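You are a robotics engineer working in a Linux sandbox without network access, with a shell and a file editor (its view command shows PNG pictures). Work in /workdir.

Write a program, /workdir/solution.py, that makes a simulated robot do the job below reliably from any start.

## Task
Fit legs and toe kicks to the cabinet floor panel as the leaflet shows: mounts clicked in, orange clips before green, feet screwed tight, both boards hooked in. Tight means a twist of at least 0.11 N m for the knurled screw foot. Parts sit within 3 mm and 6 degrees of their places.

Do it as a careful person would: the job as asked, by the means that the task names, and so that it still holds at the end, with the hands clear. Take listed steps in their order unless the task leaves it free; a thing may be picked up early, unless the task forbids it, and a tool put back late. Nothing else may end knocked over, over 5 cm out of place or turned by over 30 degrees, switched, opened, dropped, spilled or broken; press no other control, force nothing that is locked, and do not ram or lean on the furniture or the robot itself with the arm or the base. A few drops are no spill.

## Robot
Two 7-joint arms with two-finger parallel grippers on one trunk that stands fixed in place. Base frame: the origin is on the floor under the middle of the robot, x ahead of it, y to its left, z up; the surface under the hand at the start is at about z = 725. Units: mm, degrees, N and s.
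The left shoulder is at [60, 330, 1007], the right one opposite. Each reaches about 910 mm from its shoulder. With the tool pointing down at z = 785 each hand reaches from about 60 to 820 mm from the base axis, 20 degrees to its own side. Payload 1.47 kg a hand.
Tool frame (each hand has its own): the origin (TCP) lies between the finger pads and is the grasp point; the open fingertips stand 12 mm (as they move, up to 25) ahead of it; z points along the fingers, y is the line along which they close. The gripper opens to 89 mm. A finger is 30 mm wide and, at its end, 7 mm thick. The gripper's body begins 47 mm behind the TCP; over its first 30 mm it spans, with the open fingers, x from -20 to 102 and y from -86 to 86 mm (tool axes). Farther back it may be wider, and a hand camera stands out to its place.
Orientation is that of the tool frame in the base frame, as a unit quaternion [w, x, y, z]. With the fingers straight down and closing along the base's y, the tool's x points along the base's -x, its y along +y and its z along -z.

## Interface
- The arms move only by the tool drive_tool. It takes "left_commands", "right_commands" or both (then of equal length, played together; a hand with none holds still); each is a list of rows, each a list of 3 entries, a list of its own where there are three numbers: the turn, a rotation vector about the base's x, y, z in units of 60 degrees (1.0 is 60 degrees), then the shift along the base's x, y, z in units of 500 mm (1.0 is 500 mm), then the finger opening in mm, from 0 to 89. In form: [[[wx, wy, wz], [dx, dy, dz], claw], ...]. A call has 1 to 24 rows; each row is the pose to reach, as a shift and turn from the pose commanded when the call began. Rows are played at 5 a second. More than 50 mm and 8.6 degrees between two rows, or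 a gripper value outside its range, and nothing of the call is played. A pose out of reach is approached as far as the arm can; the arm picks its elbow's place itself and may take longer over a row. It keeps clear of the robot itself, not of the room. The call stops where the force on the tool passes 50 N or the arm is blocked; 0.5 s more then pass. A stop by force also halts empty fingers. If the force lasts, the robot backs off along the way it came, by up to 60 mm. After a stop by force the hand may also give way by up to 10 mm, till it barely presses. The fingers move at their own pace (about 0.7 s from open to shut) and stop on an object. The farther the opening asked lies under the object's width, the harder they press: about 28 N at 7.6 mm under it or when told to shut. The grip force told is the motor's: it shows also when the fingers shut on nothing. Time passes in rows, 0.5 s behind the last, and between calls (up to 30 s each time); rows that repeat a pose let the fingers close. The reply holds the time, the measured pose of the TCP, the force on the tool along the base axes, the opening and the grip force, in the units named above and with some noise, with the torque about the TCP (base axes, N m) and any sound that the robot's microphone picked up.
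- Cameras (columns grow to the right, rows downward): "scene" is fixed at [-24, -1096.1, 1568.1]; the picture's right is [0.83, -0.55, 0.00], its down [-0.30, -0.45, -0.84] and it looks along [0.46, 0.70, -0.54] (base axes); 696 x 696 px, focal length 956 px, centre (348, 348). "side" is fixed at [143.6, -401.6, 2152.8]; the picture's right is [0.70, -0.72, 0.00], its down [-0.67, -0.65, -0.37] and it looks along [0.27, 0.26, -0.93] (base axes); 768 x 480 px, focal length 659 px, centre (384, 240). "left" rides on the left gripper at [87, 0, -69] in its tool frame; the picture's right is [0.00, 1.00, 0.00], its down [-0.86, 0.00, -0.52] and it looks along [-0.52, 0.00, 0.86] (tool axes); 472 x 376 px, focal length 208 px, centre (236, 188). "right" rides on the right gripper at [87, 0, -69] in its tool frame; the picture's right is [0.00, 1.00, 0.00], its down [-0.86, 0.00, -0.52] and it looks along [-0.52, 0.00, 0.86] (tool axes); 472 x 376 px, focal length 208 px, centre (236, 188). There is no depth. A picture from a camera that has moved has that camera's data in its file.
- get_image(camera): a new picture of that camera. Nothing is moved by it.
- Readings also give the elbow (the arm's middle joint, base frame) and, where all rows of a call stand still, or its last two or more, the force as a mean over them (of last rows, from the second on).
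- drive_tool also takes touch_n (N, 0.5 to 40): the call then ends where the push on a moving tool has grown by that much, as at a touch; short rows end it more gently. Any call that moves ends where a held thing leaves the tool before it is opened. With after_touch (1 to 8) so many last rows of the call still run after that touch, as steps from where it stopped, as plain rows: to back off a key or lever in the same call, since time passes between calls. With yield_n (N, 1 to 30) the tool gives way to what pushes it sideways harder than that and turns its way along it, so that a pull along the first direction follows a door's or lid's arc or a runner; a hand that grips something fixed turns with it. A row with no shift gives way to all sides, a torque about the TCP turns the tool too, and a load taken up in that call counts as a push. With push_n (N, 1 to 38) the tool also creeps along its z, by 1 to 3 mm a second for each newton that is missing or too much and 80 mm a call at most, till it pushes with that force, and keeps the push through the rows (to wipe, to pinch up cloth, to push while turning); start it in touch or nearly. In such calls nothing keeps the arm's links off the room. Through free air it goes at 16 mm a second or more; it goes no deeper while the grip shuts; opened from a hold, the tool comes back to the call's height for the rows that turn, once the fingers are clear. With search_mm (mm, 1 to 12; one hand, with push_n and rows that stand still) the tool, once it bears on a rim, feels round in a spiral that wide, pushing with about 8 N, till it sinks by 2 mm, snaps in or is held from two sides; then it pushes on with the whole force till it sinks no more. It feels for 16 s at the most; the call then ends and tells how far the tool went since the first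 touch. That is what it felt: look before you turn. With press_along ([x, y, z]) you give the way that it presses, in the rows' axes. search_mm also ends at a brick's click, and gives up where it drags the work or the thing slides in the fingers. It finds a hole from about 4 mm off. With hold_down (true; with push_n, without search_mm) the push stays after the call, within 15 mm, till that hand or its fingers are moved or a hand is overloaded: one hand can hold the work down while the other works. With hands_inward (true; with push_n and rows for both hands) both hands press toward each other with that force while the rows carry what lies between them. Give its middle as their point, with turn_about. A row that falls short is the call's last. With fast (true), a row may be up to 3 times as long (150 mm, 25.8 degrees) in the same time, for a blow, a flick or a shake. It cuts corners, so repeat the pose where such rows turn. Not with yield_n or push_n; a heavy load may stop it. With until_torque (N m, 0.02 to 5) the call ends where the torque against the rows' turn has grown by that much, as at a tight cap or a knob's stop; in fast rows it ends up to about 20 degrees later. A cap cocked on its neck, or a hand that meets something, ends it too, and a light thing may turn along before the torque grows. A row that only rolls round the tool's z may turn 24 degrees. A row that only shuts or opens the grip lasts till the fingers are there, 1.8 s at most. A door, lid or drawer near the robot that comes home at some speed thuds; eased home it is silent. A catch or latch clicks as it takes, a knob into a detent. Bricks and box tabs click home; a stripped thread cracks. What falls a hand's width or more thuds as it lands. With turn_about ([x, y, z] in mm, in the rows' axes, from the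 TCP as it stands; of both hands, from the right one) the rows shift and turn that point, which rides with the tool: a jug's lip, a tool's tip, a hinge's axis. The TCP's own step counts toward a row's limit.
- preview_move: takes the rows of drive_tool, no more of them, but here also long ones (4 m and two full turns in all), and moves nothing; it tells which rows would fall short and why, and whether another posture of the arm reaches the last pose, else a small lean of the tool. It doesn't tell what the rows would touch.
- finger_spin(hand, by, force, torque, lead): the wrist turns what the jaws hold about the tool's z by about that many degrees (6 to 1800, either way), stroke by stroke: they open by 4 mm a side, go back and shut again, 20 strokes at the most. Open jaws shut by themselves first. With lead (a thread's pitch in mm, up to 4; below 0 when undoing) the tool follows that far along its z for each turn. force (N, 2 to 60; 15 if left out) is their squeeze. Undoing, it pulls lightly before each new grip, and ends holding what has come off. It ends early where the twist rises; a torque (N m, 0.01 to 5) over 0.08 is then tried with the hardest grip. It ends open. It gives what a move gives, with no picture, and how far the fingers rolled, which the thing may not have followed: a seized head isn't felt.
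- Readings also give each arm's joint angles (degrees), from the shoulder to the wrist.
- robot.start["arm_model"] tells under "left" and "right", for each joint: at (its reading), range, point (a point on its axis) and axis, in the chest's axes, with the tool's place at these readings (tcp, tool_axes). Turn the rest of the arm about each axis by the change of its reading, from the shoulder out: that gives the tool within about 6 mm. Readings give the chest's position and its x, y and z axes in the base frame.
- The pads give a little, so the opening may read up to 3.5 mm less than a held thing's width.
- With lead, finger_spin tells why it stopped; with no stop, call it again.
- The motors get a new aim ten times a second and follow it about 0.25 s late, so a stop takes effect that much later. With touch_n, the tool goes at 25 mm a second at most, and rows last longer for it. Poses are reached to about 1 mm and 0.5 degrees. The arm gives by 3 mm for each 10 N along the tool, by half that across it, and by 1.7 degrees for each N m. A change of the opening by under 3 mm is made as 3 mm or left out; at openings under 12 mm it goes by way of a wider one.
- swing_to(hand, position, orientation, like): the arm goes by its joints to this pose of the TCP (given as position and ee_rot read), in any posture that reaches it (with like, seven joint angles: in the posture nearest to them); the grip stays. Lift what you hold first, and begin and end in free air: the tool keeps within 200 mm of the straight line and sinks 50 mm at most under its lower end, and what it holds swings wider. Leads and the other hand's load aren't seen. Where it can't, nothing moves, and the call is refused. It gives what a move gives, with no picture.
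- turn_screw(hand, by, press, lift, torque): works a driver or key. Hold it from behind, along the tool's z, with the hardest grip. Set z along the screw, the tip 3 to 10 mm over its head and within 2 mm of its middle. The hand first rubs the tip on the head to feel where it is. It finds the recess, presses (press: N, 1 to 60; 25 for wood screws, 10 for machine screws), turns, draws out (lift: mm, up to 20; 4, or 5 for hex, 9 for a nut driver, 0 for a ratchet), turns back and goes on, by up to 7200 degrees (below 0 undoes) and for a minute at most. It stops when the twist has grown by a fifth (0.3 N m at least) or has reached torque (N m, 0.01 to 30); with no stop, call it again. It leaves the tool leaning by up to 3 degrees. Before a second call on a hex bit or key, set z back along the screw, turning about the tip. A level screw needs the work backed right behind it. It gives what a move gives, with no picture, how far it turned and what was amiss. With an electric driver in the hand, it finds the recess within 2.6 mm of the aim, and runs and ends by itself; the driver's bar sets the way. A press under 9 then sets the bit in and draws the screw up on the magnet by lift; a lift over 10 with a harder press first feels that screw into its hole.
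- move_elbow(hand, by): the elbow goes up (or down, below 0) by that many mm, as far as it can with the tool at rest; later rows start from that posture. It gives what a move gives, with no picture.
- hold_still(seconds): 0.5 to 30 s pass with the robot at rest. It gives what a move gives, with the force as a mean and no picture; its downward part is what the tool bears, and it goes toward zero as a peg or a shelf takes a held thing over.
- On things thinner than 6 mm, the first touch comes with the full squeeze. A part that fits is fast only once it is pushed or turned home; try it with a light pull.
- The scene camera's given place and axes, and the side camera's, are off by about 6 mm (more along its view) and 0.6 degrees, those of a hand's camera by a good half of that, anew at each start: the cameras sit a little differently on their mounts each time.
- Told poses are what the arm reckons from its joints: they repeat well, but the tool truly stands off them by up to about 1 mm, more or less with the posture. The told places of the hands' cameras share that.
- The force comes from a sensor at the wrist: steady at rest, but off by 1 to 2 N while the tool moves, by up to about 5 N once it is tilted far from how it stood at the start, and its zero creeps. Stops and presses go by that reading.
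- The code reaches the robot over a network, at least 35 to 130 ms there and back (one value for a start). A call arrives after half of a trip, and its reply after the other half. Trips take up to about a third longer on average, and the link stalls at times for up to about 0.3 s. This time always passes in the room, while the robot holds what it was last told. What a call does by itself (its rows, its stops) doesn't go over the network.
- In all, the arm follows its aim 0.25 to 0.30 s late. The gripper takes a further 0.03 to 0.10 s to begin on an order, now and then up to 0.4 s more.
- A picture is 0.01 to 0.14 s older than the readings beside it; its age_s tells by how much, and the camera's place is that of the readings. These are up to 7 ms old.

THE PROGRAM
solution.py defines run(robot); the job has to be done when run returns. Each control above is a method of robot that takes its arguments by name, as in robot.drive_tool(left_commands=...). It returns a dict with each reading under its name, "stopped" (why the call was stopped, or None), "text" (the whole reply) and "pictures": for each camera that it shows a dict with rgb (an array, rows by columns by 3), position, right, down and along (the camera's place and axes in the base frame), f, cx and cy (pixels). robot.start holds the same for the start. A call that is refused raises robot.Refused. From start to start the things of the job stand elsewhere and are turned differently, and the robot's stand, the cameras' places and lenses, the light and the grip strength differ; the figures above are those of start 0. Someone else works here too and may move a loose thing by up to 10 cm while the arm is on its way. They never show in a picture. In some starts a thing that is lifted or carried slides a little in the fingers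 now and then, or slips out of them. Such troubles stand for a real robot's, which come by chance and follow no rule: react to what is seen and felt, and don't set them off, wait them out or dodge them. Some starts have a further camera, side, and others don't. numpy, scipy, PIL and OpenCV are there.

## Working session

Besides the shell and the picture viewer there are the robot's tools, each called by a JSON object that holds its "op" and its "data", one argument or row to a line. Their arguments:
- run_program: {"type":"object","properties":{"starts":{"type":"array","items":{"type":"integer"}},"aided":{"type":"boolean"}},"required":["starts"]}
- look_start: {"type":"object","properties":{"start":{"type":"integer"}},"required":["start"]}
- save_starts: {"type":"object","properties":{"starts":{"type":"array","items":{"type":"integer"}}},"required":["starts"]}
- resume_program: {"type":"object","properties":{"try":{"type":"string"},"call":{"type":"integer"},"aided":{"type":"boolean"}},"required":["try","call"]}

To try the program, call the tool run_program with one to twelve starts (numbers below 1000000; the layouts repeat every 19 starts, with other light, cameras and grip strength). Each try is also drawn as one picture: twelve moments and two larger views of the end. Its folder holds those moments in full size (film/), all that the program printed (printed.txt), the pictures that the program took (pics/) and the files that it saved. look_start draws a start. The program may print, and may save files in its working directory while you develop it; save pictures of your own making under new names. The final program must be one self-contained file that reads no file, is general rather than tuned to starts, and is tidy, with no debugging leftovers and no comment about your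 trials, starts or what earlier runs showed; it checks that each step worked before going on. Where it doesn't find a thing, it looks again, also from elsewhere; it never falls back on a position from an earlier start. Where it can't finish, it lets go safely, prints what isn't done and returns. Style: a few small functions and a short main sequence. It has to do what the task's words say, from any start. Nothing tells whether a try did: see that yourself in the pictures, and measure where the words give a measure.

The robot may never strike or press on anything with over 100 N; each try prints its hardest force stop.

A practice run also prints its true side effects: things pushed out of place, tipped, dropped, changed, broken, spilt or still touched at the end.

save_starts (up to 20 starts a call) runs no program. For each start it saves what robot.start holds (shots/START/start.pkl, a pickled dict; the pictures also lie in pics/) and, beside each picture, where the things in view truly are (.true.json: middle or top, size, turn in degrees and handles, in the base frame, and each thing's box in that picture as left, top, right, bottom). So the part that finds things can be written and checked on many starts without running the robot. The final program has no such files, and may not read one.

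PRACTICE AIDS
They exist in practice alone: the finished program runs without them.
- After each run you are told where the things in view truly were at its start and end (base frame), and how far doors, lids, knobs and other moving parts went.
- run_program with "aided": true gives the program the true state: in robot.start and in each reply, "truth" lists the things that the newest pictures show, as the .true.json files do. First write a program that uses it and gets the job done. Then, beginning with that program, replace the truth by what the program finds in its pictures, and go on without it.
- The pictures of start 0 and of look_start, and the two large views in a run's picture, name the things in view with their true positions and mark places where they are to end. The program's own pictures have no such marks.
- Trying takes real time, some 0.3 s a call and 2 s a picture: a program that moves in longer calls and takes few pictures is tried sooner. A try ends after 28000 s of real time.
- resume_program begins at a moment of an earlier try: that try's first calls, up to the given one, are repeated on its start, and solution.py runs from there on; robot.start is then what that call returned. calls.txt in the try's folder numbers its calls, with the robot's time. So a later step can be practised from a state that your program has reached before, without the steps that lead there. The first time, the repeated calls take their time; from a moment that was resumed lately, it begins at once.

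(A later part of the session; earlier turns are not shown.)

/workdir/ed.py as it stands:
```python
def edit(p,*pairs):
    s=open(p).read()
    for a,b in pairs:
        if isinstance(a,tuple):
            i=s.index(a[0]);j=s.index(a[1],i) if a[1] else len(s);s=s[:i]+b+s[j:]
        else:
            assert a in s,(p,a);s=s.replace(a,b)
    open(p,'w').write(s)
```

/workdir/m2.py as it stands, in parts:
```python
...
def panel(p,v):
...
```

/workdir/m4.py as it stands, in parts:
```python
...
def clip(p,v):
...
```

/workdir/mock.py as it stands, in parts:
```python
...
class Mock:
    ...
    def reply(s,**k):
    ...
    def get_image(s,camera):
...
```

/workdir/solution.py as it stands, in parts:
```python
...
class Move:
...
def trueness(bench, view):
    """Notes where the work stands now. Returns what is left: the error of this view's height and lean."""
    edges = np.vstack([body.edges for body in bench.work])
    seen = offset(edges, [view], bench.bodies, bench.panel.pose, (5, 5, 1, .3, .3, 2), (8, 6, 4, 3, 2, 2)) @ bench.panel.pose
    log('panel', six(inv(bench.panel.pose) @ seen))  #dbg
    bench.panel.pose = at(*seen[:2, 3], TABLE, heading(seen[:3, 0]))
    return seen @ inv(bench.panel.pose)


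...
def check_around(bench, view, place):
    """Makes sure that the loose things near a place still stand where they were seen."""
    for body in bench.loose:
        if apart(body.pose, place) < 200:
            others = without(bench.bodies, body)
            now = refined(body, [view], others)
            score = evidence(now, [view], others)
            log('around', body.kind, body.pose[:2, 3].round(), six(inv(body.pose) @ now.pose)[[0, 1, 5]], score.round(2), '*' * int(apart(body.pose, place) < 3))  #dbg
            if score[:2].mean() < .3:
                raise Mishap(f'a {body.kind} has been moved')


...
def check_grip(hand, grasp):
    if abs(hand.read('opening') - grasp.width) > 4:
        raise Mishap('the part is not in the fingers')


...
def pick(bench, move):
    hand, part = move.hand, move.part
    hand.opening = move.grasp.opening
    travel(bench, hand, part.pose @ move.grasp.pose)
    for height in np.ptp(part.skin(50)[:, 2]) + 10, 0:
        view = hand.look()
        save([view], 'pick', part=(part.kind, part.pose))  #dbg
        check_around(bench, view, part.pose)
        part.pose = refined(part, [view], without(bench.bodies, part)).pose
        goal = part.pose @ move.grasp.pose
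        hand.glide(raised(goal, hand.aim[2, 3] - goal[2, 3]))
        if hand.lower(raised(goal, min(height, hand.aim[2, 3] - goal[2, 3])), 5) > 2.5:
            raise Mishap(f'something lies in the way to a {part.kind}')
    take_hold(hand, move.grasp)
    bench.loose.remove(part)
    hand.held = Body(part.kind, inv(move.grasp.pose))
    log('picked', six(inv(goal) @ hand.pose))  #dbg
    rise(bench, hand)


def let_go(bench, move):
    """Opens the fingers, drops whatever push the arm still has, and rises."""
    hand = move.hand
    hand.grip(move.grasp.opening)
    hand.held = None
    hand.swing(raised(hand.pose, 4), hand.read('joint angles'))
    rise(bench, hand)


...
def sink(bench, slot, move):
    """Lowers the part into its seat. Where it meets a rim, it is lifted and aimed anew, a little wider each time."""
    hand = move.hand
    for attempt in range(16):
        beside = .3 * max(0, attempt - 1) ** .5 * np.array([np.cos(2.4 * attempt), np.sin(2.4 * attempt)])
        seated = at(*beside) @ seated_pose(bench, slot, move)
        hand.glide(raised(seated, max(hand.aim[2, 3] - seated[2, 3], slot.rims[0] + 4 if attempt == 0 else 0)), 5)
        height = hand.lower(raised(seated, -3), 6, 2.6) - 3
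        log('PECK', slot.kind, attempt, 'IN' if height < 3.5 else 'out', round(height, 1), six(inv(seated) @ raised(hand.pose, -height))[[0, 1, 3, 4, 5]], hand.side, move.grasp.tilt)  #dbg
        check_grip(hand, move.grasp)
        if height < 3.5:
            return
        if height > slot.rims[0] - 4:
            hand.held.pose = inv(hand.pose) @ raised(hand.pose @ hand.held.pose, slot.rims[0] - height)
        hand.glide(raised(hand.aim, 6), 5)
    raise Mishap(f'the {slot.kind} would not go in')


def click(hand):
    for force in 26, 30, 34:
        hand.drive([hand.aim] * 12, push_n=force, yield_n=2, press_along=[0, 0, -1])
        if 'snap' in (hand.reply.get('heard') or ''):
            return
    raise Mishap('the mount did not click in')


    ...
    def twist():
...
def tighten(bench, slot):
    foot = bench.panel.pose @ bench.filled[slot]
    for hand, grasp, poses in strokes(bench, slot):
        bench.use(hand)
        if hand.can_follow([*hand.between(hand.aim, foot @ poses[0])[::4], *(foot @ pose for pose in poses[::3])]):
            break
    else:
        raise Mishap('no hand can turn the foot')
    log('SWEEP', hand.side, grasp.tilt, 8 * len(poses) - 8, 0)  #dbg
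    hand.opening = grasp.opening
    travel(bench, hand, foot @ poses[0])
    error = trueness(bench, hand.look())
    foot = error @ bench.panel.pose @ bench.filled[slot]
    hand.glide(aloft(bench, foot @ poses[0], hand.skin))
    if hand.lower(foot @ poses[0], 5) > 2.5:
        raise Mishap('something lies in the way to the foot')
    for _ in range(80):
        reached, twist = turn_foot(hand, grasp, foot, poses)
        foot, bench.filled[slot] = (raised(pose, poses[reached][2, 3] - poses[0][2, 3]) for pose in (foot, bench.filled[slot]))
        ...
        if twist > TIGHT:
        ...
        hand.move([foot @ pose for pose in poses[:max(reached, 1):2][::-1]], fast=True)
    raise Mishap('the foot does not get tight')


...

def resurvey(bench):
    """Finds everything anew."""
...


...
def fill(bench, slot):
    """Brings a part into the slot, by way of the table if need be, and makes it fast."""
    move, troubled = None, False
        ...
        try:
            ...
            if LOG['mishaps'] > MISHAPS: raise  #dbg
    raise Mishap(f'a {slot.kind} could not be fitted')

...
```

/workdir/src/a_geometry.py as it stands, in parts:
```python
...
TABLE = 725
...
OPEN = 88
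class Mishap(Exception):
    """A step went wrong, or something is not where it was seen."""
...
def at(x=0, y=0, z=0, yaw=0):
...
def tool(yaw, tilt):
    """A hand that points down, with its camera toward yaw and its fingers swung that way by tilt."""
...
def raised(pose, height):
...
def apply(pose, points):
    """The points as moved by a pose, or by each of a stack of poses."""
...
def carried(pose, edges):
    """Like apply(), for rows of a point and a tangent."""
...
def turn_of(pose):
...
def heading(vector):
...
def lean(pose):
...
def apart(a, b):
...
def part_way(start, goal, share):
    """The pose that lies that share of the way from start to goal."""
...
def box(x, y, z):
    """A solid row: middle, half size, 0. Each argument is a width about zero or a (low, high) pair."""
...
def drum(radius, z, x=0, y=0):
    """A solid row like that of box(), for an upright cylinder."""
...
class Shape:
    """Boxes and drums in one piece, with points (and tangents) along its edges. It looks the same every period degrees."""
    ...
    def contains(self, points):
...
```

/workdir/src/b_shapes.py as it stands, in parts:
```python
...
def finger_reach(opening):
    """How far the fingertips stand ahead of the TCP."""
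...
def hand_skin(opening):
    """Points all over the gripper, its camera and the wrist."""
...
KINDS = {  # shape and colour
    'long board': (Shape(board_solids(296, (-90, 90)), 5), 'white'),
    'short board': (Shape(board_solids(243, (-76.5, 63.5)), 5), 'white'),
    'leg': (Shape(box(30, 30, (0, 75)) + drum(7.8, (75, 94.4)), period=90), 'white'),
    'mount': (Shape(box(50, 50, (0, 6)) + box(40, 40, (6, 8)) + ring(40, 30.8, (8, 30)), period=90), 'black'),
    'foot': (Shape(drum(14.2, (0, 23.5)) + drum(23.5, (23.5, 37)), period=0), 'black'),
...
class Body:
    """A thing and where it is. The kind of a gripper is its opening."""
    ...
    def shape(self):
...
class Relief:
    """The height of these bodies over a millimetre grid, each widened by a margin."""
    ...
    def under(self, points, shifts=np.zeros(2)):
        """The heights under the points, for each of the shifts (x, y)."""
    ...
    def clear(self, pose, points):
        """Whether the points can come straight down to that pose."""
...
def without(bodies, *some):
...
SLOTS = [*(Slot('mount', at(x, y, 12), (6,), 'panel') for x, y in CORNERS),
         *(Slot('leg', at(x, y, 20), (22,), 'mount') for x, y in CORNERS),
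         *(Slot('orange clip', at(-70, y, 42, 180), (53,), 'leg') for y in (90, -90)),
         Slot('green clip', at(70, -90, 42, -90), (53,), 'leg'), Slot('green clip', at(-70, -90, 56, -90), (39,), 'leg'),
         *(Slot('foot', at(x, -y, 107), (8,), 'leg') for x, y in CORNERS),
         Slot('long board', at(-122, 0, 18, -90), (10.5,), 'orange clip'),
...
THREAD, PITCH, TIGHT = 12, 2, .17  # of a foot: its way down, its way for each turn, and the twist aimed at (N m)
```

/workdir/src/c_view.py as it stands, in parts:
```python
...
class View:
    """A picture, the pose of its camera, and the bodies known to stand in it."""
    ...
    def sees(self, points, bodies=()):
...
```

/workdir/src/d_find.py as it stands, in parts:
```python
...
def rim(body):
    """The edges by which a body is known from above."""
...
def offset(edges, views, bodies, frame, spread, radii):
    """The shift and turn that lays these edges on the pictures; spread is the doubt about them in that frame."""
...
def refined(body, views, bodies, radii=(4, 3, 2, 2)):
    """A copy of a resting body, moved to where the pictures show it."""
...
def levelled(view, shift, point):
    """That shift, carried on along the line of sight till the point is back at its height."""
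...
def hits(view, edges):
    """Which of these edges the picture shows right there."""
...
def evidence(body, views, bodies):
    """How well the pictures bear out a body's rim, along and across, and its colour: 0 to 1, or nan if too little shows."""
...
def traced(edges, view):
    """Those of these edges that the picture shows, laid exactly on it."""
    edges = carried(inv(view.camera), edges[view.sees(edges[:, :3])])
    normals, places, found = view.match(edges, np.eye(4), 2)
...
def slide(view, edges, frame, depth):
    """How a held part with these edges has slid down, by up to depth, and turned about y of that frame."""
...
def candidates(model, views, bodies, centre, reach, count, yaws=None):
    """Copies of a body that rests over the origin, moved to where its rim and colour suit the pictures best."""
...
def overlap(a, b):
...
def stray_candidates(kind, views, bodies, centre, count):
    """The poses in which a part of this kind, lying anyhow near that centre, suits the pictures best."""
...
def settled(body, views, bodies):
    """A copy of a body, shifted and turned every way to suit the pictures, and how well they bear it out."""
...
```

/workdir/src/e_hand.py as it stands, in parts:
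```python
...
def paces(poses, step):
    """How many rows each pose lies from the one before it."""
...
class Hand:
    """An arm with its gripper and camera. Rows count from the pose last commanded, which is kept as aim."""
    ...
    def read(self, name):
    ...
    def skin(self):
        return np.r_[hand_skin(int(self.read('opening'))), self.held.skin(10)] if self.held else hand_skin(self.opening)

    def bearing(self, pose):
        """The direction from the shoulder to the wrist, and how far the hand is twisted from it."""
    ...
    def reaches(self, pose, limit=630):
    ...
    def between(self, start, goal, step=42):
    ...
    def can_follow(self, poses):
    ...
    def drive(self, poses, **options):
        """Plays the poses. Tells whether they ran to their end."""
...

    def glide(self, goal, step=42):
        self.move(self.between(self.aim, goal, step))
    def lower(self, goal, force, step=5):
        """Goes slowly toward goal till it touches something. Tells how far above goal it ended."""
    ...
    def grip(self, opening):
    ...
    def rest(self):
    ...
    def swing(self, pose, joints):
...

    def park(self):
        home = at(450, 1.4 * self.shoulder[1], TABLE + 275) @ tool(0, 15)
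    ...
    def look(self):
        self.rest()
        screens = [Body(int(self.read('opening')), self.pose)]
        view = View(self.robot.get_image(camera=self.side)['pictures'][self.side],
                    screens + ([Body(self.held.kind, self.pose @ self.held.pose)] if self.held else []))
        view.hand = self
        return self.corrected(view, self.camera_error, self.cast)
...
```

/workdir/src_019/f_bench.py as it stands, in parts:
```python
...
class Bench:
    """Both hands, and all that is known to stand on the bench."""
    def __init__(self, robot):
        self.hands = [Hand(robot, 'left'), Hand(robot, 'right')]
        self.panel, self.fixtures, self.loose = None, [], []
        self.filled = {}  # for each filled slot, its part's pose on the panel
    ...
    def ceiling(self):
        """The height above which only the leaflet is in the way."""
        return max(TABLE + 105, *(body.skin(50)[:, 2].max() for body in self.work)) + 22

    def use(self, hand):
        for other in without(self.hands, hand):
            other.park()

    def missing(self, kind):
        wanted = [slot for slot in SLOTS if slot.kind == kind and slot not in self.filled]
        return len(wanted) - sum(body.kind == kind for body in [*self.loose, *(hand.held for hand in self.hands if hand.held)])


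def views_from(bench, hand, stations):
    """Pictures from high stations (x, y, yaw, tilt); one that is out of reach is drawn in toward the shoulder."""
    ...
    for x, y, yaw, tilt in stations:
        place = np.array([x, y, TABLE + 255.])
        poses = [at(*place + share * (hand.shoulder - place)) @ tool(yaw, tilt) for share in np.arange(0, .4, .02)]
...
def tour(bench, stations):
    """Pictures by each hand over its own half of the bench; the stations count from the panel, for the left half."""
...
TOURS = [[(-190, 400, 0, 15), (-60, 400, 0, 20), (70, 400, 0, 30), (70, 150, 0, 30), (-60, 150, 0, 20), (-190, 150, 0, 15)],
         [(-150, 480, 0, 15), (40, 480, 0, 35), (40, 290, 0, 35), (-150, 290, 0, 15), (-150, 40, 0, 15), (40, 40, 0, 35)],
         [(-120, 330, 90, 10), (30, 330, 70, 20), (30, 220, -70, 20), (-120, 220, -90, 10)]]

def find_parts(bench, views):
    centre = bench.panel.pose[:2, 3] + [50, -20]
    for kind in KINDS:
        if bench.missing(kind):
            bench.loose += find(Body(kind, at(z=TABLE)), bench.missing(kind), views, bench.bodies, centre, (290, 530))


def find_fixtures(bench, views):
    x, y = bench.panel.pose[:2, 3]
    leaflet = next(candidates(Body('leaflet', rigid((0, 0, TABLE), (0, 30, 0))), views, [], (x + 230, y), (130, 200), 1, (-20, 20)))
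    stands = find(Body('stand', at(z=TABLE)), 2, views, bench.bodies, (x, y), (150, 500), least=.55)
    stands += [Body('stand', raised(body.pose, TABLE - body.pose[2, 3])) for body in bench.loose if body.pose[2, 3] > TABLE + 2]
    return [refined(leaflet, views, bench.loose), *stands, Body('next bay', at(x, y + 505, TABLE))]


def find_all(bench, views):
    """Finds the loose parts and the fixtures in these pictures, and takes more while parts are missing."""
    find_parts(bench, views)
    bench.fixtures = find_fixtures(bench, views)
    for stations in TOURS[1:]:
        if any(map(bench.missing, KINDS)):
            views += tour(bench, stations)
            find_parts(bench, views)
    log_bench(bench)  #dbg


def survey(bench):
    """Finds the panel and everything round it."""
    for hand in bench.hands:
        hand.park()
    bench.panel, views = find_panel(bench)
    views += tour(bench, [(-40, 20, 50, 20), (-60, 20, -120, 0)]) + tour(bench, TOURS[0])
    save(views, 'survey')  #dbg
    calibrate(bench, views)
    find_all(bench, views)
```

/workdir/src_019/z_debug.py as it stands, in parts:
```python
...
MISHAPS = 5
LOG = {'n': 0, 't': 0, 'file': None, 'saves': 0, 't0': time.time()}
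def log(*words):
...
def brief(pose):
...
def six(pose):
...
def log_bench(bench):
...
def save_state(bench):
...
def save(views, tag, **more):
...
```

```bash
cd /workdir && cat > src/g_plan.py <<'E'


# ---------------------------------------------------------------- choosing a hand and a grasp

@dataclass(eq=False)
class Grasp:
    """The TCP's pose in a part's frame. Only a firm grasp serves for fitting the part."""
    pose: np.ndarray
    width: float
    tilt: float
    cost: float
    firm: bool

    @property
    def opening(self):
        return int(self.width) + 10


SQUARE, ROUND = range(0, 360, 90), range(0, 360, 15)
CLIP_GRIPS = [((0, 180), 40, (0, 0), (3, 14), 0), ((0, 180), 40, (0, 0), (6, 14), .5),
              ((90, 270), 64.6, (12.3, 0), (3, 14), 1), ((90, 270), 64.6, (12.3, 0), (6, 14), 1.5),
              ((45, 225), 56.6, (-3, -3), (3, 14), 5), ((135, 315), 56.6, (-3, 3), (3, 14), 5)]
BOARD_GRIPS = [((0, 180), 12, (0, 0), (45, 100), 0), ((0, 180), 12, (0, 0), (60, 100), 1), ((0, 180), 12, (0, 0), (76, 100), 2.5)]
GRIPS = {  # for an upright part: the hand's yaws, the width, the middle, the heights between which the pads bear, the cost
    'mount': [(SQUARE, 40, (0, 0), (8.5, 30), 0), (range(45, 360, 90), 56.6, (0, 0), (8.5, 30), 5)],
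    'leg': [(SQUARE, 30, (0, 0), (34, 60), 0), (SQUARE, 30, (0, 0), (50, 75), .7), (ROUND, 16, (0, 0), (77.5, 95), 3)],
    'foot': [(ROUND, 47, (0, 0), (21, 37), 0)],
    'orange clip': CLIP_GRIPS, 'green clip': CLIP_GRIPS, 'long board': BOARD_GRIPS, 'short board': BOARD_GRIPS,
}
CLIP_PINCHES = [((0, 180), 40, (0, 0, 7)), ((90, 270), 64.6, (12.3, 0, 7))]
PINCHES = {  # for a part that leans: the hand's yaws, the width and the middle
    'mount': [(SQUARE, 50, (0, 0, 8))],
    'leg': [(SQUARE, 30, (0, 0, z)) for z in (20, 40, 60)],
    'foot': [(ROUND, 47, (0, 0, 29))],
    'orange clip': CLIP_PINCHES, 'green clip': CLIP_PINCHES, 'long board': [], 'short board': [],
}


def grasp_pose(tilt, width, heights):
    """The pose at which the pads reach down to the lower height and bear evenly about the z axis."""
    pad = apply(tool(0, tilt), Shape(box(30, 1, np.array([-22, 0]) + finger_reach(width)), 1000).skin(1))
    lift = heights[0] - pad[:, 2].min()
    return at(-pad[pad[:, 2] + lift < heights[1], 0].mean(), 0, lift) @ tool(0, tilt)


@cache
def grasps(kind, leaning=False):
    if leaning:
        found = [Grasp(at(*middle, yaw) @ tool(0, tilt) @ at(z=-back), width, tilt, back / 8, False)
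                 for yaws, width, middle in PINCHES[kind]
                 for yaw, tilt, back in itertools.product(yaws, range(-180, 180, 10), (4, 10, 16, 21))]
    else:
        found = [Grasp(at(*middle, yaw=yaw) @ grasp_pose(tilt, width, heights), width, tilt,
                       cost + abs(tilt) / (40 if tilt > 0 else 10), cost < 3)
                 for yaws, width, middle, heights, cost in GRIPS[kind] for yaw in yaws for tilt in range(-20, 61, 10)]
    return [grasp for grasp in found if not KINDS[kind][0].contains(apply(grasp.pose, hand_skin(grasp.opening))).any()]


def strain(hand, pose, opening, lift, reliefs):
    """What it costs to take the hand down to this pose from that much higher; infinite if it cannot be done."""
    slant, tilt = abs(pose[2, 1]), heading([-pose[2, 2], pose[2, 0]])
    if slant > .6 or not -36 < tilt < 82:
        return np.inf
    stretch = max(hand.stretch(pose), hand.stretch(raised(pose, lift)))
    if stretch > 645 or not hand.reaches(pose, 645) or not reliefs[0].clear(pose, hand_skin(opening)):
        return np.inf
    narrow = not reliefs[1].clear(pose, hand_skin(opening))
    return (hand.bearing(pose)[1] / 130) ** 2 + max(0, stretch - 625) / 6 + 2 * narrow + 10 * slant ** 2


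def holds(bench, pose, choices, reliefs):
    """The cost of each (hand, grasp) that can hold a part at this pose."""
    lift = bench.ceiling - pose[2, 3]
    costs = {(hand, grasp): strain(hand, pose @ grasp.pose, grasp.opening, lift, reliefs) for hand, grasp in choices}
    return {choice: cost for choice, cost in costs.items() if cost < np.inf}


def reliefs_of(bodies):
    return Relief(bodies, 3), Relief(bodies, 8)


@dataclass(eq=False)
class Move:
    """A part carried to a goal: into its slot, with that turn about the seat, or else onto the table."""
    cost: float
    hand: Hand
    grasp: Grasp
    part: Body
    goal: np.ndarray
    turn: object = None


def spots(bench, bodies, skin, yaws):
    """Free places on the table, beside the panel, for a part with this skin."""
    relief, (x0, y0) = Relief(bodies, 22), bench.panel.pose[:2, 3]
    poses = [at(x0 + x, y0 + side * y, TABLE, yaw) for x in range(-130, 100, 55) for y in range(215, 400, 45)
             for side in (1, -1) for yaw in yaws]
    return [pose for pose in poses if relief.clear(pose, skin) and apply(pose, skin)[:, 0].min() > x0 - 175]


def pickups(bench, part, bodies):
    choices = itertools.product(bench.hands, grasps(part.kind, lean(part.pose) > 1))
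    return {choice: cost + choice[1].cost for choice, cost in holds(bench, part.pose, choices, reliefs_of(without(bodies, part))).items()}


def cheapest(costs, count):
    return dict(sorted(costs.items(), key=lambda item: item[1])[:count])


def set_downs(bench, part, picks, onward=None):
    """Moves of an upright part to the table; with onward (costs by hand and grasp), only to where one of these can take it up."""
    bodies = without(bench.bodies, part)
    reliefs, moves = reliefs_of(bodies), []
    for spot in spots(bench, bodies, part.shape.skin(12), range(0, part.shape.period or 360, 45)):
        later = [cost + onward[choice] for choice, cost in holds(bench, spot, onward, reliefs).items()] if onward else [0]
        if later:
            moves += [Move(4 + picks[choice] + cost + min(later) + apart(spot, part.pose) / 500, *choice, part, spot)
                      for choice, cost in holds(bench, spot, cheapest(picks, 12), reliefs).items()]
    return moves


def rightings(bench, part, picks):
    """Moves that put a leaning part on the table, as nearly upright as one grasp allows."""
    bodies, skin = without(bench.bodies, part), part.shape.skin(6)
    reliefs, moves = reliefs_of(bodies), []
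    places = sorted(spots(bench, bodies, Shape(drum(25, (0, 1)), 1000).skin(8), [0]), key=lambda spot: apart(spot, part.pose))
    for (hand, grasp), tilt in itertools.product(cheapest(picks, 200), range(-30, 81, 10)):
        attitude = tool(0, tilt) @ inv(grasp.pose)
        attitude = at(*-Body(part.kind, attitude).middle[:2], -apply(attitude, skin)[:, 2].min()) @ attitude
        for place, yaw in itertools.product(places[:12] * (lean(attitude) < lean(part.pose) + 5), (-50, 0, 50)):
            goal = place @ at(yaw=heading(place[:3, 3] - hand.shoulder) + yaw) @ attitude
            cost = picks[hand, grasp] + strain(hand, goal @ grasp.pose, grasp.opening, 120, reliefs)
            moves.append(Move(cost + lean(goal) / 5 + apart(place, part.pose) / 500, hand, grasp, part, goal))
    return [move for move in moves if move.cost < np.inf]


def removals(bench, part, picks):
    return (rightings if lean(part.pose) > 1 else set_downs)(bench, part, picks)


def fittings(bench, slot, part=None):
    """For each (hand, grasp) that can fill the slot once that part is lifted, its cost and its turn about the seat."""
    choices = [(hand, grasp) for hand in bench.hands for grasp in grasps(slot.kind) if grasp.firm]
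    reliefs, found, period = reliefs_of(without(bench.bodies, part)), {}, KINDS[slot.kind][0].period or 30
    for turn in range(0, 360, period):
        for choice, cost in holds(bench, bench.panel.pose @ slot.seat @ at(yaw=turn), choices, reliefs).items():
            found[choice] = min(found.get(choice, (np.inf, 0)), (cost + (choice[1].tilt / 16) ** 2, turn))
    return found


def deliveries(bench, slot, part):
    """The moves that bring this part into the slot, or to where another grasp can."""
    picks = pickups(bench, part, bench.bodies)
    if lean(part.pose) > 1 or part.kind != slot.kind:
        return removals(bench, part, picks)
    fits = fittings(bench, slot, part)
    moves = [Move(cost + fits[choice][0], *choice, part, bench.panel.pose @ slot.seat @ at(yaw=fits[choice][1]), fits[choice][1])
             for choice, cost in picks.items() if choice in fits]
    if picks and fits and all(move.cost > 8 for move in moves):
        moves += set_downs(bench, part, picks, cheapest({choice: cost + choice[1].cost for choice, (cost, _) in fits.items()}, 24))
    return moves


def clearings(bench, part):
    """Moves that take away a neighbour which keeps the hands from this part."""
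    return [move for other in without(bench.loose, part)
            if apart(part.pose, other.pose) < 330 and pickups(bench, part, without(bench.bodies, other))
            for move in removals(bench, other, pickups(bench, other, bench.bodies))
            if apart(move.goal, part.pose) > max(220, apart(other.pose, part.pose) + 60)]


def feasible(bench, move):
    """Asks the robot whether the arm can do the whole move."""
    hand, take, leave = move.hand, move.part.pose @ move.grasp.pose, move.goal @ move.grasp.pose
    over_take, over_leave = (raised(pose @ move.grasp.pose, bench.ceiling - pose[2, 3]) for pose in (move.part.pose, move.goal))
    bench.use(hand)
    first, second = hand.between(hand.aim, over_take), hand.between(over_take, over_leave)
    return hand.can_follow([*first[:-1:4], over_take, take, over_take, *second[:-1:4], over_leave, leave][-24:])


def plan(bench, slot):
    """The best move toward filling this slot. Parts that have been dropped come first."""
    own = [part for part in bench.loose if part.kind == slot.kind]
    for parts in [part for part in bench.loose if part.astray], own:
        for options in lambda part: deliveries(bench, slot, part), lambda part: clearings(bench, part):
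            for move in sorted((move for part in parts for move in options(part)), key=lambda move: move.cost)[:30]:
                if feasible(bench, move):
                    return move
    raise Mishap(f'no {slot.kind} can be reached')


# ---------------------------------------------------------------- choosing a way

def best_of(costs, spread):
    """The parameters, about that far from zero, at which costs(rows of parameters) is least."""
    best, chance = np.zeros(len(spread)), np.random.default_rng(0)
    for width in 1, 1, 1, .5, .5, .3, .2, .1, .1:
        trials = np.vstack([best, best + width * np.array(spread) * chance.normal(size=(40, len(spread)))])
        best = trials[costs(trials).argmin()]
    return best


def route(bench, hand, goal):
    """Poses from above the hand to above goal that clear everything, and the height of the ground under each.
    An empty hand keeps high. A part is carried a finger's width up, over level ground where there is some."""
    shares = np.linspace(0, 1, 71)
    poses, waves = hand.way(hand.aim, goal, np.clip(1.25 * shares - .125, 0, 1)), np.sin(np.pi * np.outer(shares, [1, 2, 3]))
    points, tight, wide = apply(poses, hand.skin[::2]), Relief(bench.bodies, 3), Relief(bench.bodies, 12)
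    load = apply(poses, hand.held.skin(8)) if hand.held else points[:, :1]
    points = np.concatenate([points, load], 1)
    floor = (TABLE if hand.held else bench.ceiling) - points[..., 2].min(1)
    turning = np.linalg.norm(np.diff(poses[:, :2, 1], axis=0, prepend=poses[:1, :2, 1]), axis=1) * 100

    def profile(bows):
        shifts = waves @ bows.reshape(-1, 3, 2)
        steps = np.hypot(norm(np.diff(poses[:, :2, 3] + shifts, axis=1, prepend=np.tile(poses[0, :2, 3], (len(bows), 1, 1))), axis=2), turning)
        way, lifts, ground = steps.cumsum(1), (wide.under(points, shifts) - points[..., 2]).max(2), wide.under(load, shifts)
        for end, near in (0, way < 20), (-1, way > way[:, -1:] - 20):
            some = near.any(0)
            lifts[:, some] = np.where(near[:, some], (tight.under(points[some], shifts[:, some]) - points[some, :, 2]).max(2), lifts[:, some])
        heights = poses[:, 2, 3] + np.maximum(lifts + 12, floor)
        heights[:, 0] = np.maximum(heights[:, 0], hand.aim[2, 3])
        heights = (heights[:, None] - np.abs(way[:, None] - way[..., None])).max(2)
        moved = np.tile(poses, (len(bows), 1, 1, 1))
        moved[..., :2, 3], moved[..., 2, 3] = poses[:, :2, 3] + shifts, heights
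        return moved, steps, ground

    def costs(bows):
        moved, steps, ground = profile(bows)
        shifts, stretch = moved[..., :3, 3] - poses[:, :3, 3], hand.stretch(moved)
        fall = load[..., 2].min(1) + shifts[..., 2] - ground.min(2)
        risk = (fall / 20) ** 2 + 4 * (np.ptp(ground, axis=2) > 3) if hand.held else np.maximum(shifts[..., 2] - floor, 0) / 10
        beyond = np.maximum.reduce([stretch - 630, 300 - stretch, bench.panel.pose[0, 3] - 175 - load[..., 0].min(1) - shifts[..., 0]])
        return (steps * (1 + risk + 2 * np.maximum(beyond, 0))).sum(1)
    moved, _, ground = profile(best_of(costs, [90, 90, 45, 45, 25, 25])[None])
    return moved[0], ground[0].max(1)
E
cat > src/h_act.py <<'E'


# ---------------------------------------------------------------- looking closely

def trueness(bench, view):
    """Notes where the work stands now. Returns what is left: the error of this view's height and lean."""
    edges = np.vstack([body.edges for body in bench.work])
    shift = offset(edges, [view], bench.bodies, bench.panel.pose, (5, 5, 1, .3, .3, 2), (8, 6, 4, 3, 2, 2))
    seen, outline = shift @ bench.panel.pose, rim(bench.panel)
    outline = carried(shift, outline[view.sees(outline[:, :3], bench.bodies)])
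    log('panel', six(inv(bench.panel.pose) @ seen), len(outline), len(outline) and hits(view, outline).mean().round(2))  #dbg
    if len(outline) > 30 and hits(view, outline).mean() < .6:
        raise Mishap('the panel has been moved')
    bench.panel.pose = at(*seen[:2, 3], TABLE, heading(seen[:3, 0]))
    return seen @ inv(bench.panel.pose)


def pad_frame(hand):
    return at(*apply(hand.pose, np.array([0, 0, 12])), heading(hand.pose[:3, 1]) - 90)


def note_hold(hand, part):
    """Notes how a part that has been gripped, but not yet lifted, sits in the fingers and how it looks there."""
    view = hand.look()
    shift = offset(part.edges, [view], [part], pad_frame(hand), (2, 1, 1, .2, .3, .3), (3, 2, 2))
    shift = levelled(view, shift, rim(part)[:, :3].mean(0))
    save([view], 'hold', part=(part.kind, part.pose), pose=hand.pose)  #dbg
    seen = Body(part.kind, shift @ part.pose)
    hand.held = Body(part.kind, inv(hand.pose) @ seen.pose)
    hand.marks = carried(inv(seen.pose), traced(seen.edges[view.sees(seen.edges[:, :3], [seen])], view))
    log('hold', six(inv(pad_frame(hand)) @ shift @ pad_frame(hand)), len(hand.marks))  #dbg


def look_holding(hand):
    """Takes a picture, and notes from it how the held part has slid in the fingers."""
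    view, frame, part = hand.look(), pad_frame(hand), Body(hand.held.kind, hand.pose @ hand.held.pose)
    save([view], 'held', pose=hand.pose, held=(hand.held.kind, hand.held.pose), marks=hand.marks)  #dbg
    if len(hand.marks) > 20:
        marks = carried(part.pose, hand.marks)
        shift = slide(view, marks, frame, part.skin(20)[:, 2].max() - frame[2, 3] + 18)
        if not np.allclose(shift, np.eye(4), atol=1e-3):
            shift = offset(carried(shift, marks), [view], [], frame, (.5, .1, 1, 0, 1, 0), (2, 2)) @ shift
            log('SLID', six(inv(frame) @ shift @ frame))  #dbg
        part.pose = shift @ part.pose
    hand.held.pose = inv(hand.pose) @ part.pose
    view.screens.append(part)
    return view


def seated_pose(bench, slot, move, view):
    """The hand's pose with the held part in its seat, from a picture of what takes the part."""
    error = trueness(bench, view)
    part = Body(slot.kind, bench.panel.pose @ slot.seat @ at(yaw=move.turn))
    edges = np.vstack([body.edges for body in bench.work if body.kind == slot.host])
    near = norm(edges[:, :2] - part.pose[:2, 3], axis=1) < norm(part.shape.high[:2]) + 20
    edges = edges[near & (edges[:, 2] > edges[near, 2].max() - 25)]
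    view.camera, middle = inv(error) @ view.camera, edges[:, :3].mean(0)
    play = offset(edges, [view], bench.bodies, at(*middle), (.5, .5, 0, 0, 0, .5), (3, 2, 2))
    view.camera = error @ view.camera
    log('host', six(inv(part.pose) @ play @ part.pose))  #dbg
    seated = levelled(view, error @ play, middle) @ part.pose @ inv(move.hand.held.pose)
    if norm(turn_of(move.hand.held.pose @ move.grasp.pose)) > 4:
        if strain(move.hand, seated, move.grasp.opening, 20, reliefs_of(bench.bodies)) == np.inf:
            raise Mishap(f'the {slot.kind} has turned in the fingers')
    return seated


def check_around(bench, view, place):
    """Makes sure that the loose things near a place still stand where they were seen."""
    for body in bench.loose:
        if apart(body.pose, place) < 200 and lean(body.pose) < 1:
            others = without(bench.bodies, body)
            now = refined(body, [view], others)
            score = evidence(now, [view], others)
            log('around', body.kind, body.pose[:2, 3].round(), six(inv(body.pose) @ now.pose)[[0, 1, 5]], score.round(2), '*' * int(apart(body.pose, place) < 3))  #dbg
            if score[:2].mean() < .3:
                raise Mishap(f'a {body.kind} has been moved')


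def check_seated(bench, slot, hand):
    """Makes sure that the part just fitted shows in its seat."""
    view = hand.look()
    save([view], 'after', slot=SLOTS.index(slot))  #dbg
    trueness(bench, view)
    *others, part = bench.work
    now = refined(part, [view], others)
    along, across, tint = evidence(now, [view], others)
    log('AFTER', slot.kind, six(inv(part.pose) @ now.pose), np.round([along, across, tint], 2))  #dbg
    if not (along + across > .5 and tint > .1 and apart(now.pose, part.pose) < 3):
        doubt(bench, slot)
        raise Mishap(f'the {slot.kind} does not show in its seat')


def doubt(bench, slot):
    bench.loose.append(Body(slot.kind, bench.panel.pose @ bench.filled.pop(slot)))


# ---------------------------------------------------------------- handling parts

def rise(bench, hand):
    height = bench.ceiling - apply(hand.aim, hand.skin)[:, 2].min()
    if height > 2:
        hand.glide(raised(hand.aim, height), 20)


def travel(bench, hand, goal):
    """Takes the empty hand to high above goal."""
    bench.use(hand)
    rise(bench, hand)
    hand.follow(route(bench, hand, goal)[0], 42)


def carry(bench, hand, goal):
    """Takes the held part to just above goal, and sees that it has not slid before it crosses a step.
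    Returns a picture from there."""
    for stage in range(5):
        poses, ground = route(bench, hand, goal @ inv(hand.held.pose))
        way = np.r_[0, norm(np.diff(poses[:, :3, 3], axis=0), axis=1).cumsum()] + poses[0, 2, 3] - hand.aim[2, 3]
        steps = np.flatnonzero((np.diff(ground) > 3) & (way[:-1] > 50) & (stage < 4))
        log('route', stage, way[-1].round(), steps[:1], (poses[::7, :3, 3] - [0, 0, TABLE]).round().astype(int).tolist())  #dbg
        hand.glide(poses[0], 20)
        hand.follow(poses[:steps[0] + 1] if len(steps) else poses, 22)
        view = look_holding(hand)
        if not len(steps):
            return view


def check_grip(hand, grasp):
    if abs(hand.read('opening') - grasp.width) > (4 if grasp.firm else 11):
        raise Mishap('the part is not in the fingers')


def pick(bench, move):
    hand, part = move.hand, move.part
    hand.opening = move.grasp.opening
    travel(bench, hand, part.pose @ move.grasp.pose)
    for height in np.ptp(part.skin(50)[:, 2]) + 10, 0:
        view = hand.look()
        save([view], 'pick', part=(part.kind, part.pose))  #dbg
        check_around(bench, view, part.pose)
        if lean(part.pose) < 1:
            part.pose = refined(part, [view], without(bench.bodies, part)).pose
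        goal = part.pose @ move.grasp.pose
        hand.glide(raised(goal, hand.aim[2, 3] - goal[2, 3]))
        if hand.lower(raised(goal, min(height, hand.aim[2, 3] - goal[2, 3])), 5) > 2.5:
            raise Mishap(f'something lies in the way to a {part.kind}')
    hand.grip(0)
    check_grip(hand, move.grasp)
    log('picked', six(inv(goal) @ hand.pose))  #dbg
    pose = hand.pose @ inv(move.grasp.pose)
    note_hold(hand, Body(part.kind, raised(pose, part.pose[2, 3] - pose[2, 3])))
    bench.loose.remove(part)


def let_go(bench, hand, opening):
    """Opens the fingers, drops whatever push the arm still has, and rises."""
    hand.held = None
    hand.grip(opening)
    hand.ease()
    rise(bench, hand)


def set_down(bench, move):
    hand = move.hand
    carry(bench, hand, move.goal)
    above = hand.lower(raised(move.goal, -12) @ inv(hand.held.pose), 4) - 12
    log('SETDOWN', round(above, 1), round(lean(move.goal)))  #dbg
    bench.loose.append(Body(move.part.kind, move.goal))
    let_go(bench, hand, move.grasp.opening)
    if abs(above) > 5 or not move.grasp.firm:
        resurvey(bench, hand)


def press(hand, force):
    hand.drive([hand.aim] * 12, push_n=force, yield_n=2, press_along=[0, 0, -1])


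def sink(bench, slot, move, view):
    """Lowers the part into its seat. Where it meets a rim, it is lifted and aimed anew, a little wider each time."""
    hand = move.hand
    for attempt in range(10):
        beside = .35 * max(0, attempt - 1) ** .5 * np.array([np.cos(2.4 * attempt), np.sin(2.4 * attempt)])
        seated = at(*beside) @ seated_pose(bench, slot, move, view)
        hand.glide(raised(seated, max(hand.aim[2, 3] - seated[2, 3], (slot.rims[0] + 4) * (attempt == 0))), 5)
        height = hand.lower(raised(seated, -4), 10, 2.6) - 4
        log('PECK', slot.kind, attempt, 'IN' if height < .55 * slot.rims[-1] else 'out', round(height, 1), six(inv(seated) @ raised(hand.pose, -height))[[0, 1, 3, 4, 5]], hand.side, move.grasp.tilt)  #dbg
        check_grip(hand, move.grasp)
        if height < .55 * slot.rims[-1]:
            return height > 3 and press(hand, 8)
        hand.glide(raised(hand.aim, 7), 5)
        view = look_holding(hand)
    raise Mishap(f'the {slot.kind} would not go in')


def click(hand):
    for force in 26, 30, 34:
        if 'snap' not in hand.heard:
            press(hand, force)
    if 'snap' not in hand.heard:
        raise Mishap('the mount did not click in')


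def insert(bench, slot, move):
    hand = move.hand
    view = carry(bench, hand, move.goal @ at(y=-5 * ('board' in slot.kind)))
    hand.heard = ''
    sink(bench, slot, move, view)
    if slot.kind == 'mount':
        click(hand)
    bench.filled[slot] = slot.seat
    let_go(bench, hand, move.grasp.opening)
    check_seated(bench, slot, hand)


# ---------------------------------------------------------------- screwing a foot tight

def screwed(angle):
    """How a foot moves as it is turned clockwise by this angle."""
    return at(z=-PITCH * angle / 360, yaw=-angle)


def strokes(bench, foot):
    """The ways to turn a foot at this pose, best first: hand, grasp, the hand's first pose on the foot, and its sweep."""
    reliefs, found = reliefs_of([body for body in bench.bodies if apart(body.pose, foot) > 5]), []
    for hand, grasp in itertools.product(bench.hands, {grasp.tilt: grasp for grasp in grasps('foot') if grasp.tilt >= 0}.values()):
        facing = heading(foot[:3, 3] - hand.shoulder) - heading((foot @ grasp.pose)[:3, 1]) - 90
        poses = [at(yaw=facing + yaw) @ grasp.pose for yaw in range(120, -121, -8)]
        for fits, run in itertools.groupby(poses, lambda pose: strain(hand, foot @ pose, grasp.opening, 25, reliefs) < 2):
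            run = list(run)
            if fits and len(run) > 5:
                found.append((hand, grasp, run[0], 8 * len(run) - 8))
    return sorted(found, key=lambda entry: entry[1].tilt * 3 - entry[3])


def reach_foot(bench, slot):
    """Puts a hand round the foot. Returns that hand, its grasp and sweep, and the foot's pose as it is seen."""
    foot = bench.panel.pose @ bench.filled[slot]
    for hand, grasp, first, sweep in strokes(bench, foot):
        bench.use(hand)
        if hand.can_follow([*hand.between(hand.aim, foot @ first)[::4], *(foot @ screwed(a) @ first for a in np.linspace(0, sweep, 11))]):
            break
    else:
        raise Mishap('no hand can turn the foot')
    log('SWEEP', hand.side, grasp.tilt, sweep, 0)  #dbg
    hand.opening = grasp.opening
    travel(bench, hand, foot @ first)
    foot = trueness(bench, hand.look()) @ bench.panel.pose @ bench.filled[slot]
    hand.glide(raised(foot @ first, hand.aim[2, 3] - (foot @ first)[2, 3]))
    if hand.lower(foot @ first, 5) > 2.5:
        raise Mishap('something lies in the way to the foot')
    return hand, grasp, sweep, foot, first


def turn_foot(hand, grasp, foot, first, angles, twist):
    """One stroke through these angles, and back with open fingers. Returns how far it went, and whether that twist ended it."""
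    hand.grip(0)
    check_grip(hand, grasp)
    resisted = not hand.drive([foot @ screwed(angle) @ first for angle in angles], until_torque=twist)
    if resisted and 'torque' not in hand.reply['stopped']:
        raise Mishap('the hand was held up at the foot')
    angle = min(range(0, angles[-1] + 1), key=lambda a: norm(turn_of(inv(foot @ screwed(a) @ first) @ hand.pose)))
    hand.grip(grasp.opening)
    hand.move([foot @ at(z=-PITCH * angle / 360, yaw=-a) @ first for a in np.linspace(angle, 0, angle // 16 + 2)[1:]], fast=True)
    return angle, resisted


def tighten(bench, slot):
    """Runs the foot down in long strokes, then turns it slowly till it has twice stood the twist."""
    hand, grasp, sweep, foot, first = reach_foot(bench, slot)
    stops, resisted = 0, False
    for _ in range(90):
        left = int((bench.filled[slot][2, 3] - slot.seat[2, 3] + THREAD) * 360 / PITCH) - 72
        slowly = resisted or left < 16
        angles = range(2, 41, 2) if slowly else range(8, min(sweep, left) + 1, 8)
        angle, resisted = turn_foot(hand, grasp, foot, first, angles, TIGHT if slowly else .25)
        foot, bench.filled[slot] = (raised(pose, -PITCH * angle / 360) for pose in (foot, bench.filled[slot]))
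        stops = stops + 1 if slowly and resisted else 0
        log('STROKE', angle, 2088 - left + angle, slowly, resisted)  #dbg
        if stops == 2:
            bench.filled[slot] = raised(slot.seat, -THREAD)
            return rise(bench, hand)
        if left < -700:
            break
    doubt(bench, slot)
    raise Mishap('the foot does not get tight')


# ---------------------------------------------------------------- the job

def free(bench, hand):
    """Takes a hand out of whatever it was doing. What it still holds is put on the table."""
    hand.rest()
    if hand.held and hand.read('opening') > 6:
        hand.ease()
        part = look_holding(hand).screens[-1]
        grasp = Grasp(inv(hand.held.pose), hand.read('opening'), 0, 0, False)
        moves = set_downs(bench, part, {(hand, grasp): 0}) or rightings(bench, part, {(hand, grasp): 0})
        if moves:
            return set_down(bench, min(moves, key=lambda move: move.cost))
    if hand.held:
        bench.loose.append(Body(hand.held.kind, hand.pose @ hand.held.pose))
    let_go(bench, hand, max(hand.opening, min(OPEN, int(hand.read('opening')) + 10)))
    resurvey(bench, hand)


def fill(bench, slot):
    """Brings a part into the slot, by way of the table if need be, and makes it fast."""
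    move, troubled = None, False
    for _ in range(16):
        try:
            if troubled:
                free(bench, bench.active)
            troubled = False
            if slot not in bench.filled:
                move = plan(bench, slot)
                log('MOVE', SLOTS.index(slot), move.part.kind, brief(move.part.pose), move.hand.side, move.grasp.tilt, move.grasp.width, move.turn, round(move.cost, 1))  #dbg
                pick(bench, move)
                if move.turn is None:
                    set_down(bench, move)
                    continue
                insert(bench, slot, move)
            if slot.kind == 'foot':
                save_state(bench)  #dbg
                tighten(bench, slot)
            save_state(bench)  #dbg
            return
        except (Mishap, bench.robot.Refused) as mishap:
            log('MISHAP', mishap)  #dbg
            print('!', mishap, LOG['n'])  #dbg
            troubled = True
            if move:
                move.grasp.cost += .5
            LOG['mishaps'] = LOG.get('mishaps', 0) + 1  #dbg
            if LOG['mishaps'] > MISHAPS: raise  #dbg
    raise Mishap(f'a {slot.kind} could not be fitted')


def run(robot):
    bench = Bench(robot)
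    survey(bench)
    for slot in SLOTS:
        fill(bench, slot)
    for hand in bench.hands:
        hand.park()
E
python3 - <<'E'
from ed import edit
edit('src/e_hand.py',
("""    def glide(self, goal, step=42):""","""    def follow(self, poses, step):
        \"\"\"Moves along closely set poses, by that step for each row.\"\"\"
        rows = np.r_[0, paces(poses, step).cumsum()]
        places = np.interp(np.linspace(0, rows[-1], int(rows[-1]) + 2)[1:], rows, range(len(poses))).clip(0, len(poses) - 1.001)
        self.move([part_way(poses[int(place)], poses[int(place) + 1], place % 1) for place in places])

    def glide(self, goal, step=42):"""),
("""    def park(self):""","""    def ease(self):
        \"\"\"Lifts the hand a little by its joints, which ends any push that is left in the arm.\"\"\"
        self.swing(raised(self.pose, 4), self.read('joint angles'))

    def park(self):"""),
(("        screens = [Body(int(self.read('opening')), self.pose)]","        view.hand = self"),
"""        view = View(self.robot.get_image(camera=self.side)['pictures'][self.side], [Body(int(self.read('opening')), self.pose)])
"""),
("np.r_[hand_skin(int(self.read('opening'))), self.held.skin(10)] if self.held else hand_skin(self.opening)","hand_skin(int(self.read('opening')) if self.held else self.opening)"),
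)
edit('src/d_find.py',("    edges = carried(inv(view.camera), edges[view.sees(edges[:, :3])])","    edges = carried(inv(view.camera), edges)"))
edit('src/f_bench.py',
("""        self.hands = [Hand(robot, 'left'), Hand(robot, 'right')]
        self.panel, self.fixtures, self.loose = None, [], []""","""        self.robot, self.hands = robot, [Hand(robot, 'left'), Hand(robot, 'right')]
        self.active, self.panel, self.fixtures, self.loose = self.hands[0], None, [], []"""),
("for body in self.work)) + 22","for body in self.work + self.loose)) + 22"),
("""    def use(self, hand):
""","""    def use(self, hand):
        self.active = hand
"""),
("""        return len(wanted) - sum(body.kind == kind for body in [*self.loose, *(hand.held for hand in self.hands if hand.held)])""",
"""        return len(wanted) - sum(body.kind == kind for body in self.loose)"""),
(("def find_all(bench, views):","def survey(bench):"),'''def find_more(bench, views):
    """Takes further pictures while parts are missing."""
    for stations in TOURS[1:]:
        if any(map(bench.missing, KINDS)):
            views += tour(bench, stations)
            find_parts(bench, views)
    log_bench(bench)  #dbg


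'''),
("""    find_all(bench, views)
""",'''    find_parts(bench, views)
    bench.fixtures = find_fixtures(bench, views)
    find_more(bench, views)


def views_of_place(bench, place):
    """Pictures from all round a place on the bench."""
    hand = min(bench.hands, key=lambda hand: norm(hand.shoulder[:2] - place))
    stations = [(place[0] + x, place[1] + y, 0, 25) for x, y in ((-150, -80), (-20, -80), (-80, 0), (-20, 80), (-150, 80))]
    return views_from(bench, hand, stations, bench.ceiling + 55)


def find_stray(bench, kind, place):
    """Looks for a part that has come down anyhow near this place. One that has dropped into a slot counts as fitted."""
    views, bodies = views_of_place(bench, place), bench.bodies
    seats = {slot: bench.panel.pose @ slot.seat for slot in SLOTS if slot.kind == kind and slot not in bench.filled}
    poses = [pose for pose in seats.values() if norm(pose[:2, 3] - place) < 100] + stray_candidates(kind, views, bodies, place, 20)
    part, score = max((settled(Body(kind, pose), views, bodies) for pose in poses), key=lambda entry: entry[1])
    save(views, 'stray', kind=kind, place=place, bodies=[(b.kind, b.pose) for b in bodies], found=part.pose)  #dbg
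    log('STRAY', kind, place.round(), brief(part.pose), part.middle.round(), round(score, 2))  #dbg
    if score < .55:
        return
    if lean(part.pose) < 4:
        part.pose = at(*part.pose[:3, 3], heading(part.pose[:3, 0]))
        for slot, seat in seats.items():
            if kind != 'mount' and norm((part.pose - seat)[:3, 3]) < 3:
                bench.filled[slot] = slot.seat
                return
    bench.loose.append(part)


def find_panel_again(bench, views):
    near = candidates(Body('panel', at(z=TABLE)), views, [], bench.panel.pose[:2, 3], (120, 120), 1, (-45, 45))
    trials = [refined(panel, views, [], (8, 6, 4, 3, 2, 2)) for panel in (bench.panel, *near)]
    bench.panel.pose = max(trials, key=lambda panel: np.nansum(evidence(panel, views, [])[:2])).pose


def resurvey(bench):
    """Finds everything anew. A part that does not stand on the table is sought from where it was last seen outward."""
    views, before, fixtures = tour(bench, TOURS[0]), bench.loose, bench.fixtures
    find_panel_again(bench, views)
    bench.loose, bench.fixtures = [], []
    find_parts(bench, views)
    bench.fixtures = find_fixtures(bench, views)
    bench.fixtures += [old for old in fixtures if not any(overlap(old, new) or new.kind == old.kind != 'stand' for new in bench.bodies)]
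    save(views, 'resurveyall')  #dbg
    lost = [old for old in before if not any(new.kind == old.kind and apart(new.pose, old.pose) < 15 for new in bench.loose)]
    for old in lost:
        if bench.missing(old.kind):
            find_stray(bench, old.kind, old.middle[:2])
    find_more(bench, views)
    for old in lost:
        places = bench.panel.pose[:2, 3] + np.mgrid[-130:161:145, -435:436:145].reshape(2, -1).T
        for place in sorted(places, key=lambda place: norm(place - old.middle[:2])):
            if bench.missing(old.kind):
                find_stray(bench, old.kind, place)
    save_state(bench)  #dbg
    assert not any(map(bench.missing, KINDS)), 'LOST ' + str([k for k in KINDS if bench.missing(k)])  #dbg
'''),
("def views_from(bench, hand, stations):","def views_from(bench, hand, stations, height=TABLE + 255):"),
("place = np.array([x, y, TABLE + 255.])","place = np.array([x, y, height], float)"),
)
edit('src/h_act.py',("resurvey(bench, hand)","resurvey(bench)"))
E
grep -n "MISHAPS" src/z_debug.py
```

```text
5:MISHAPS = 5
```

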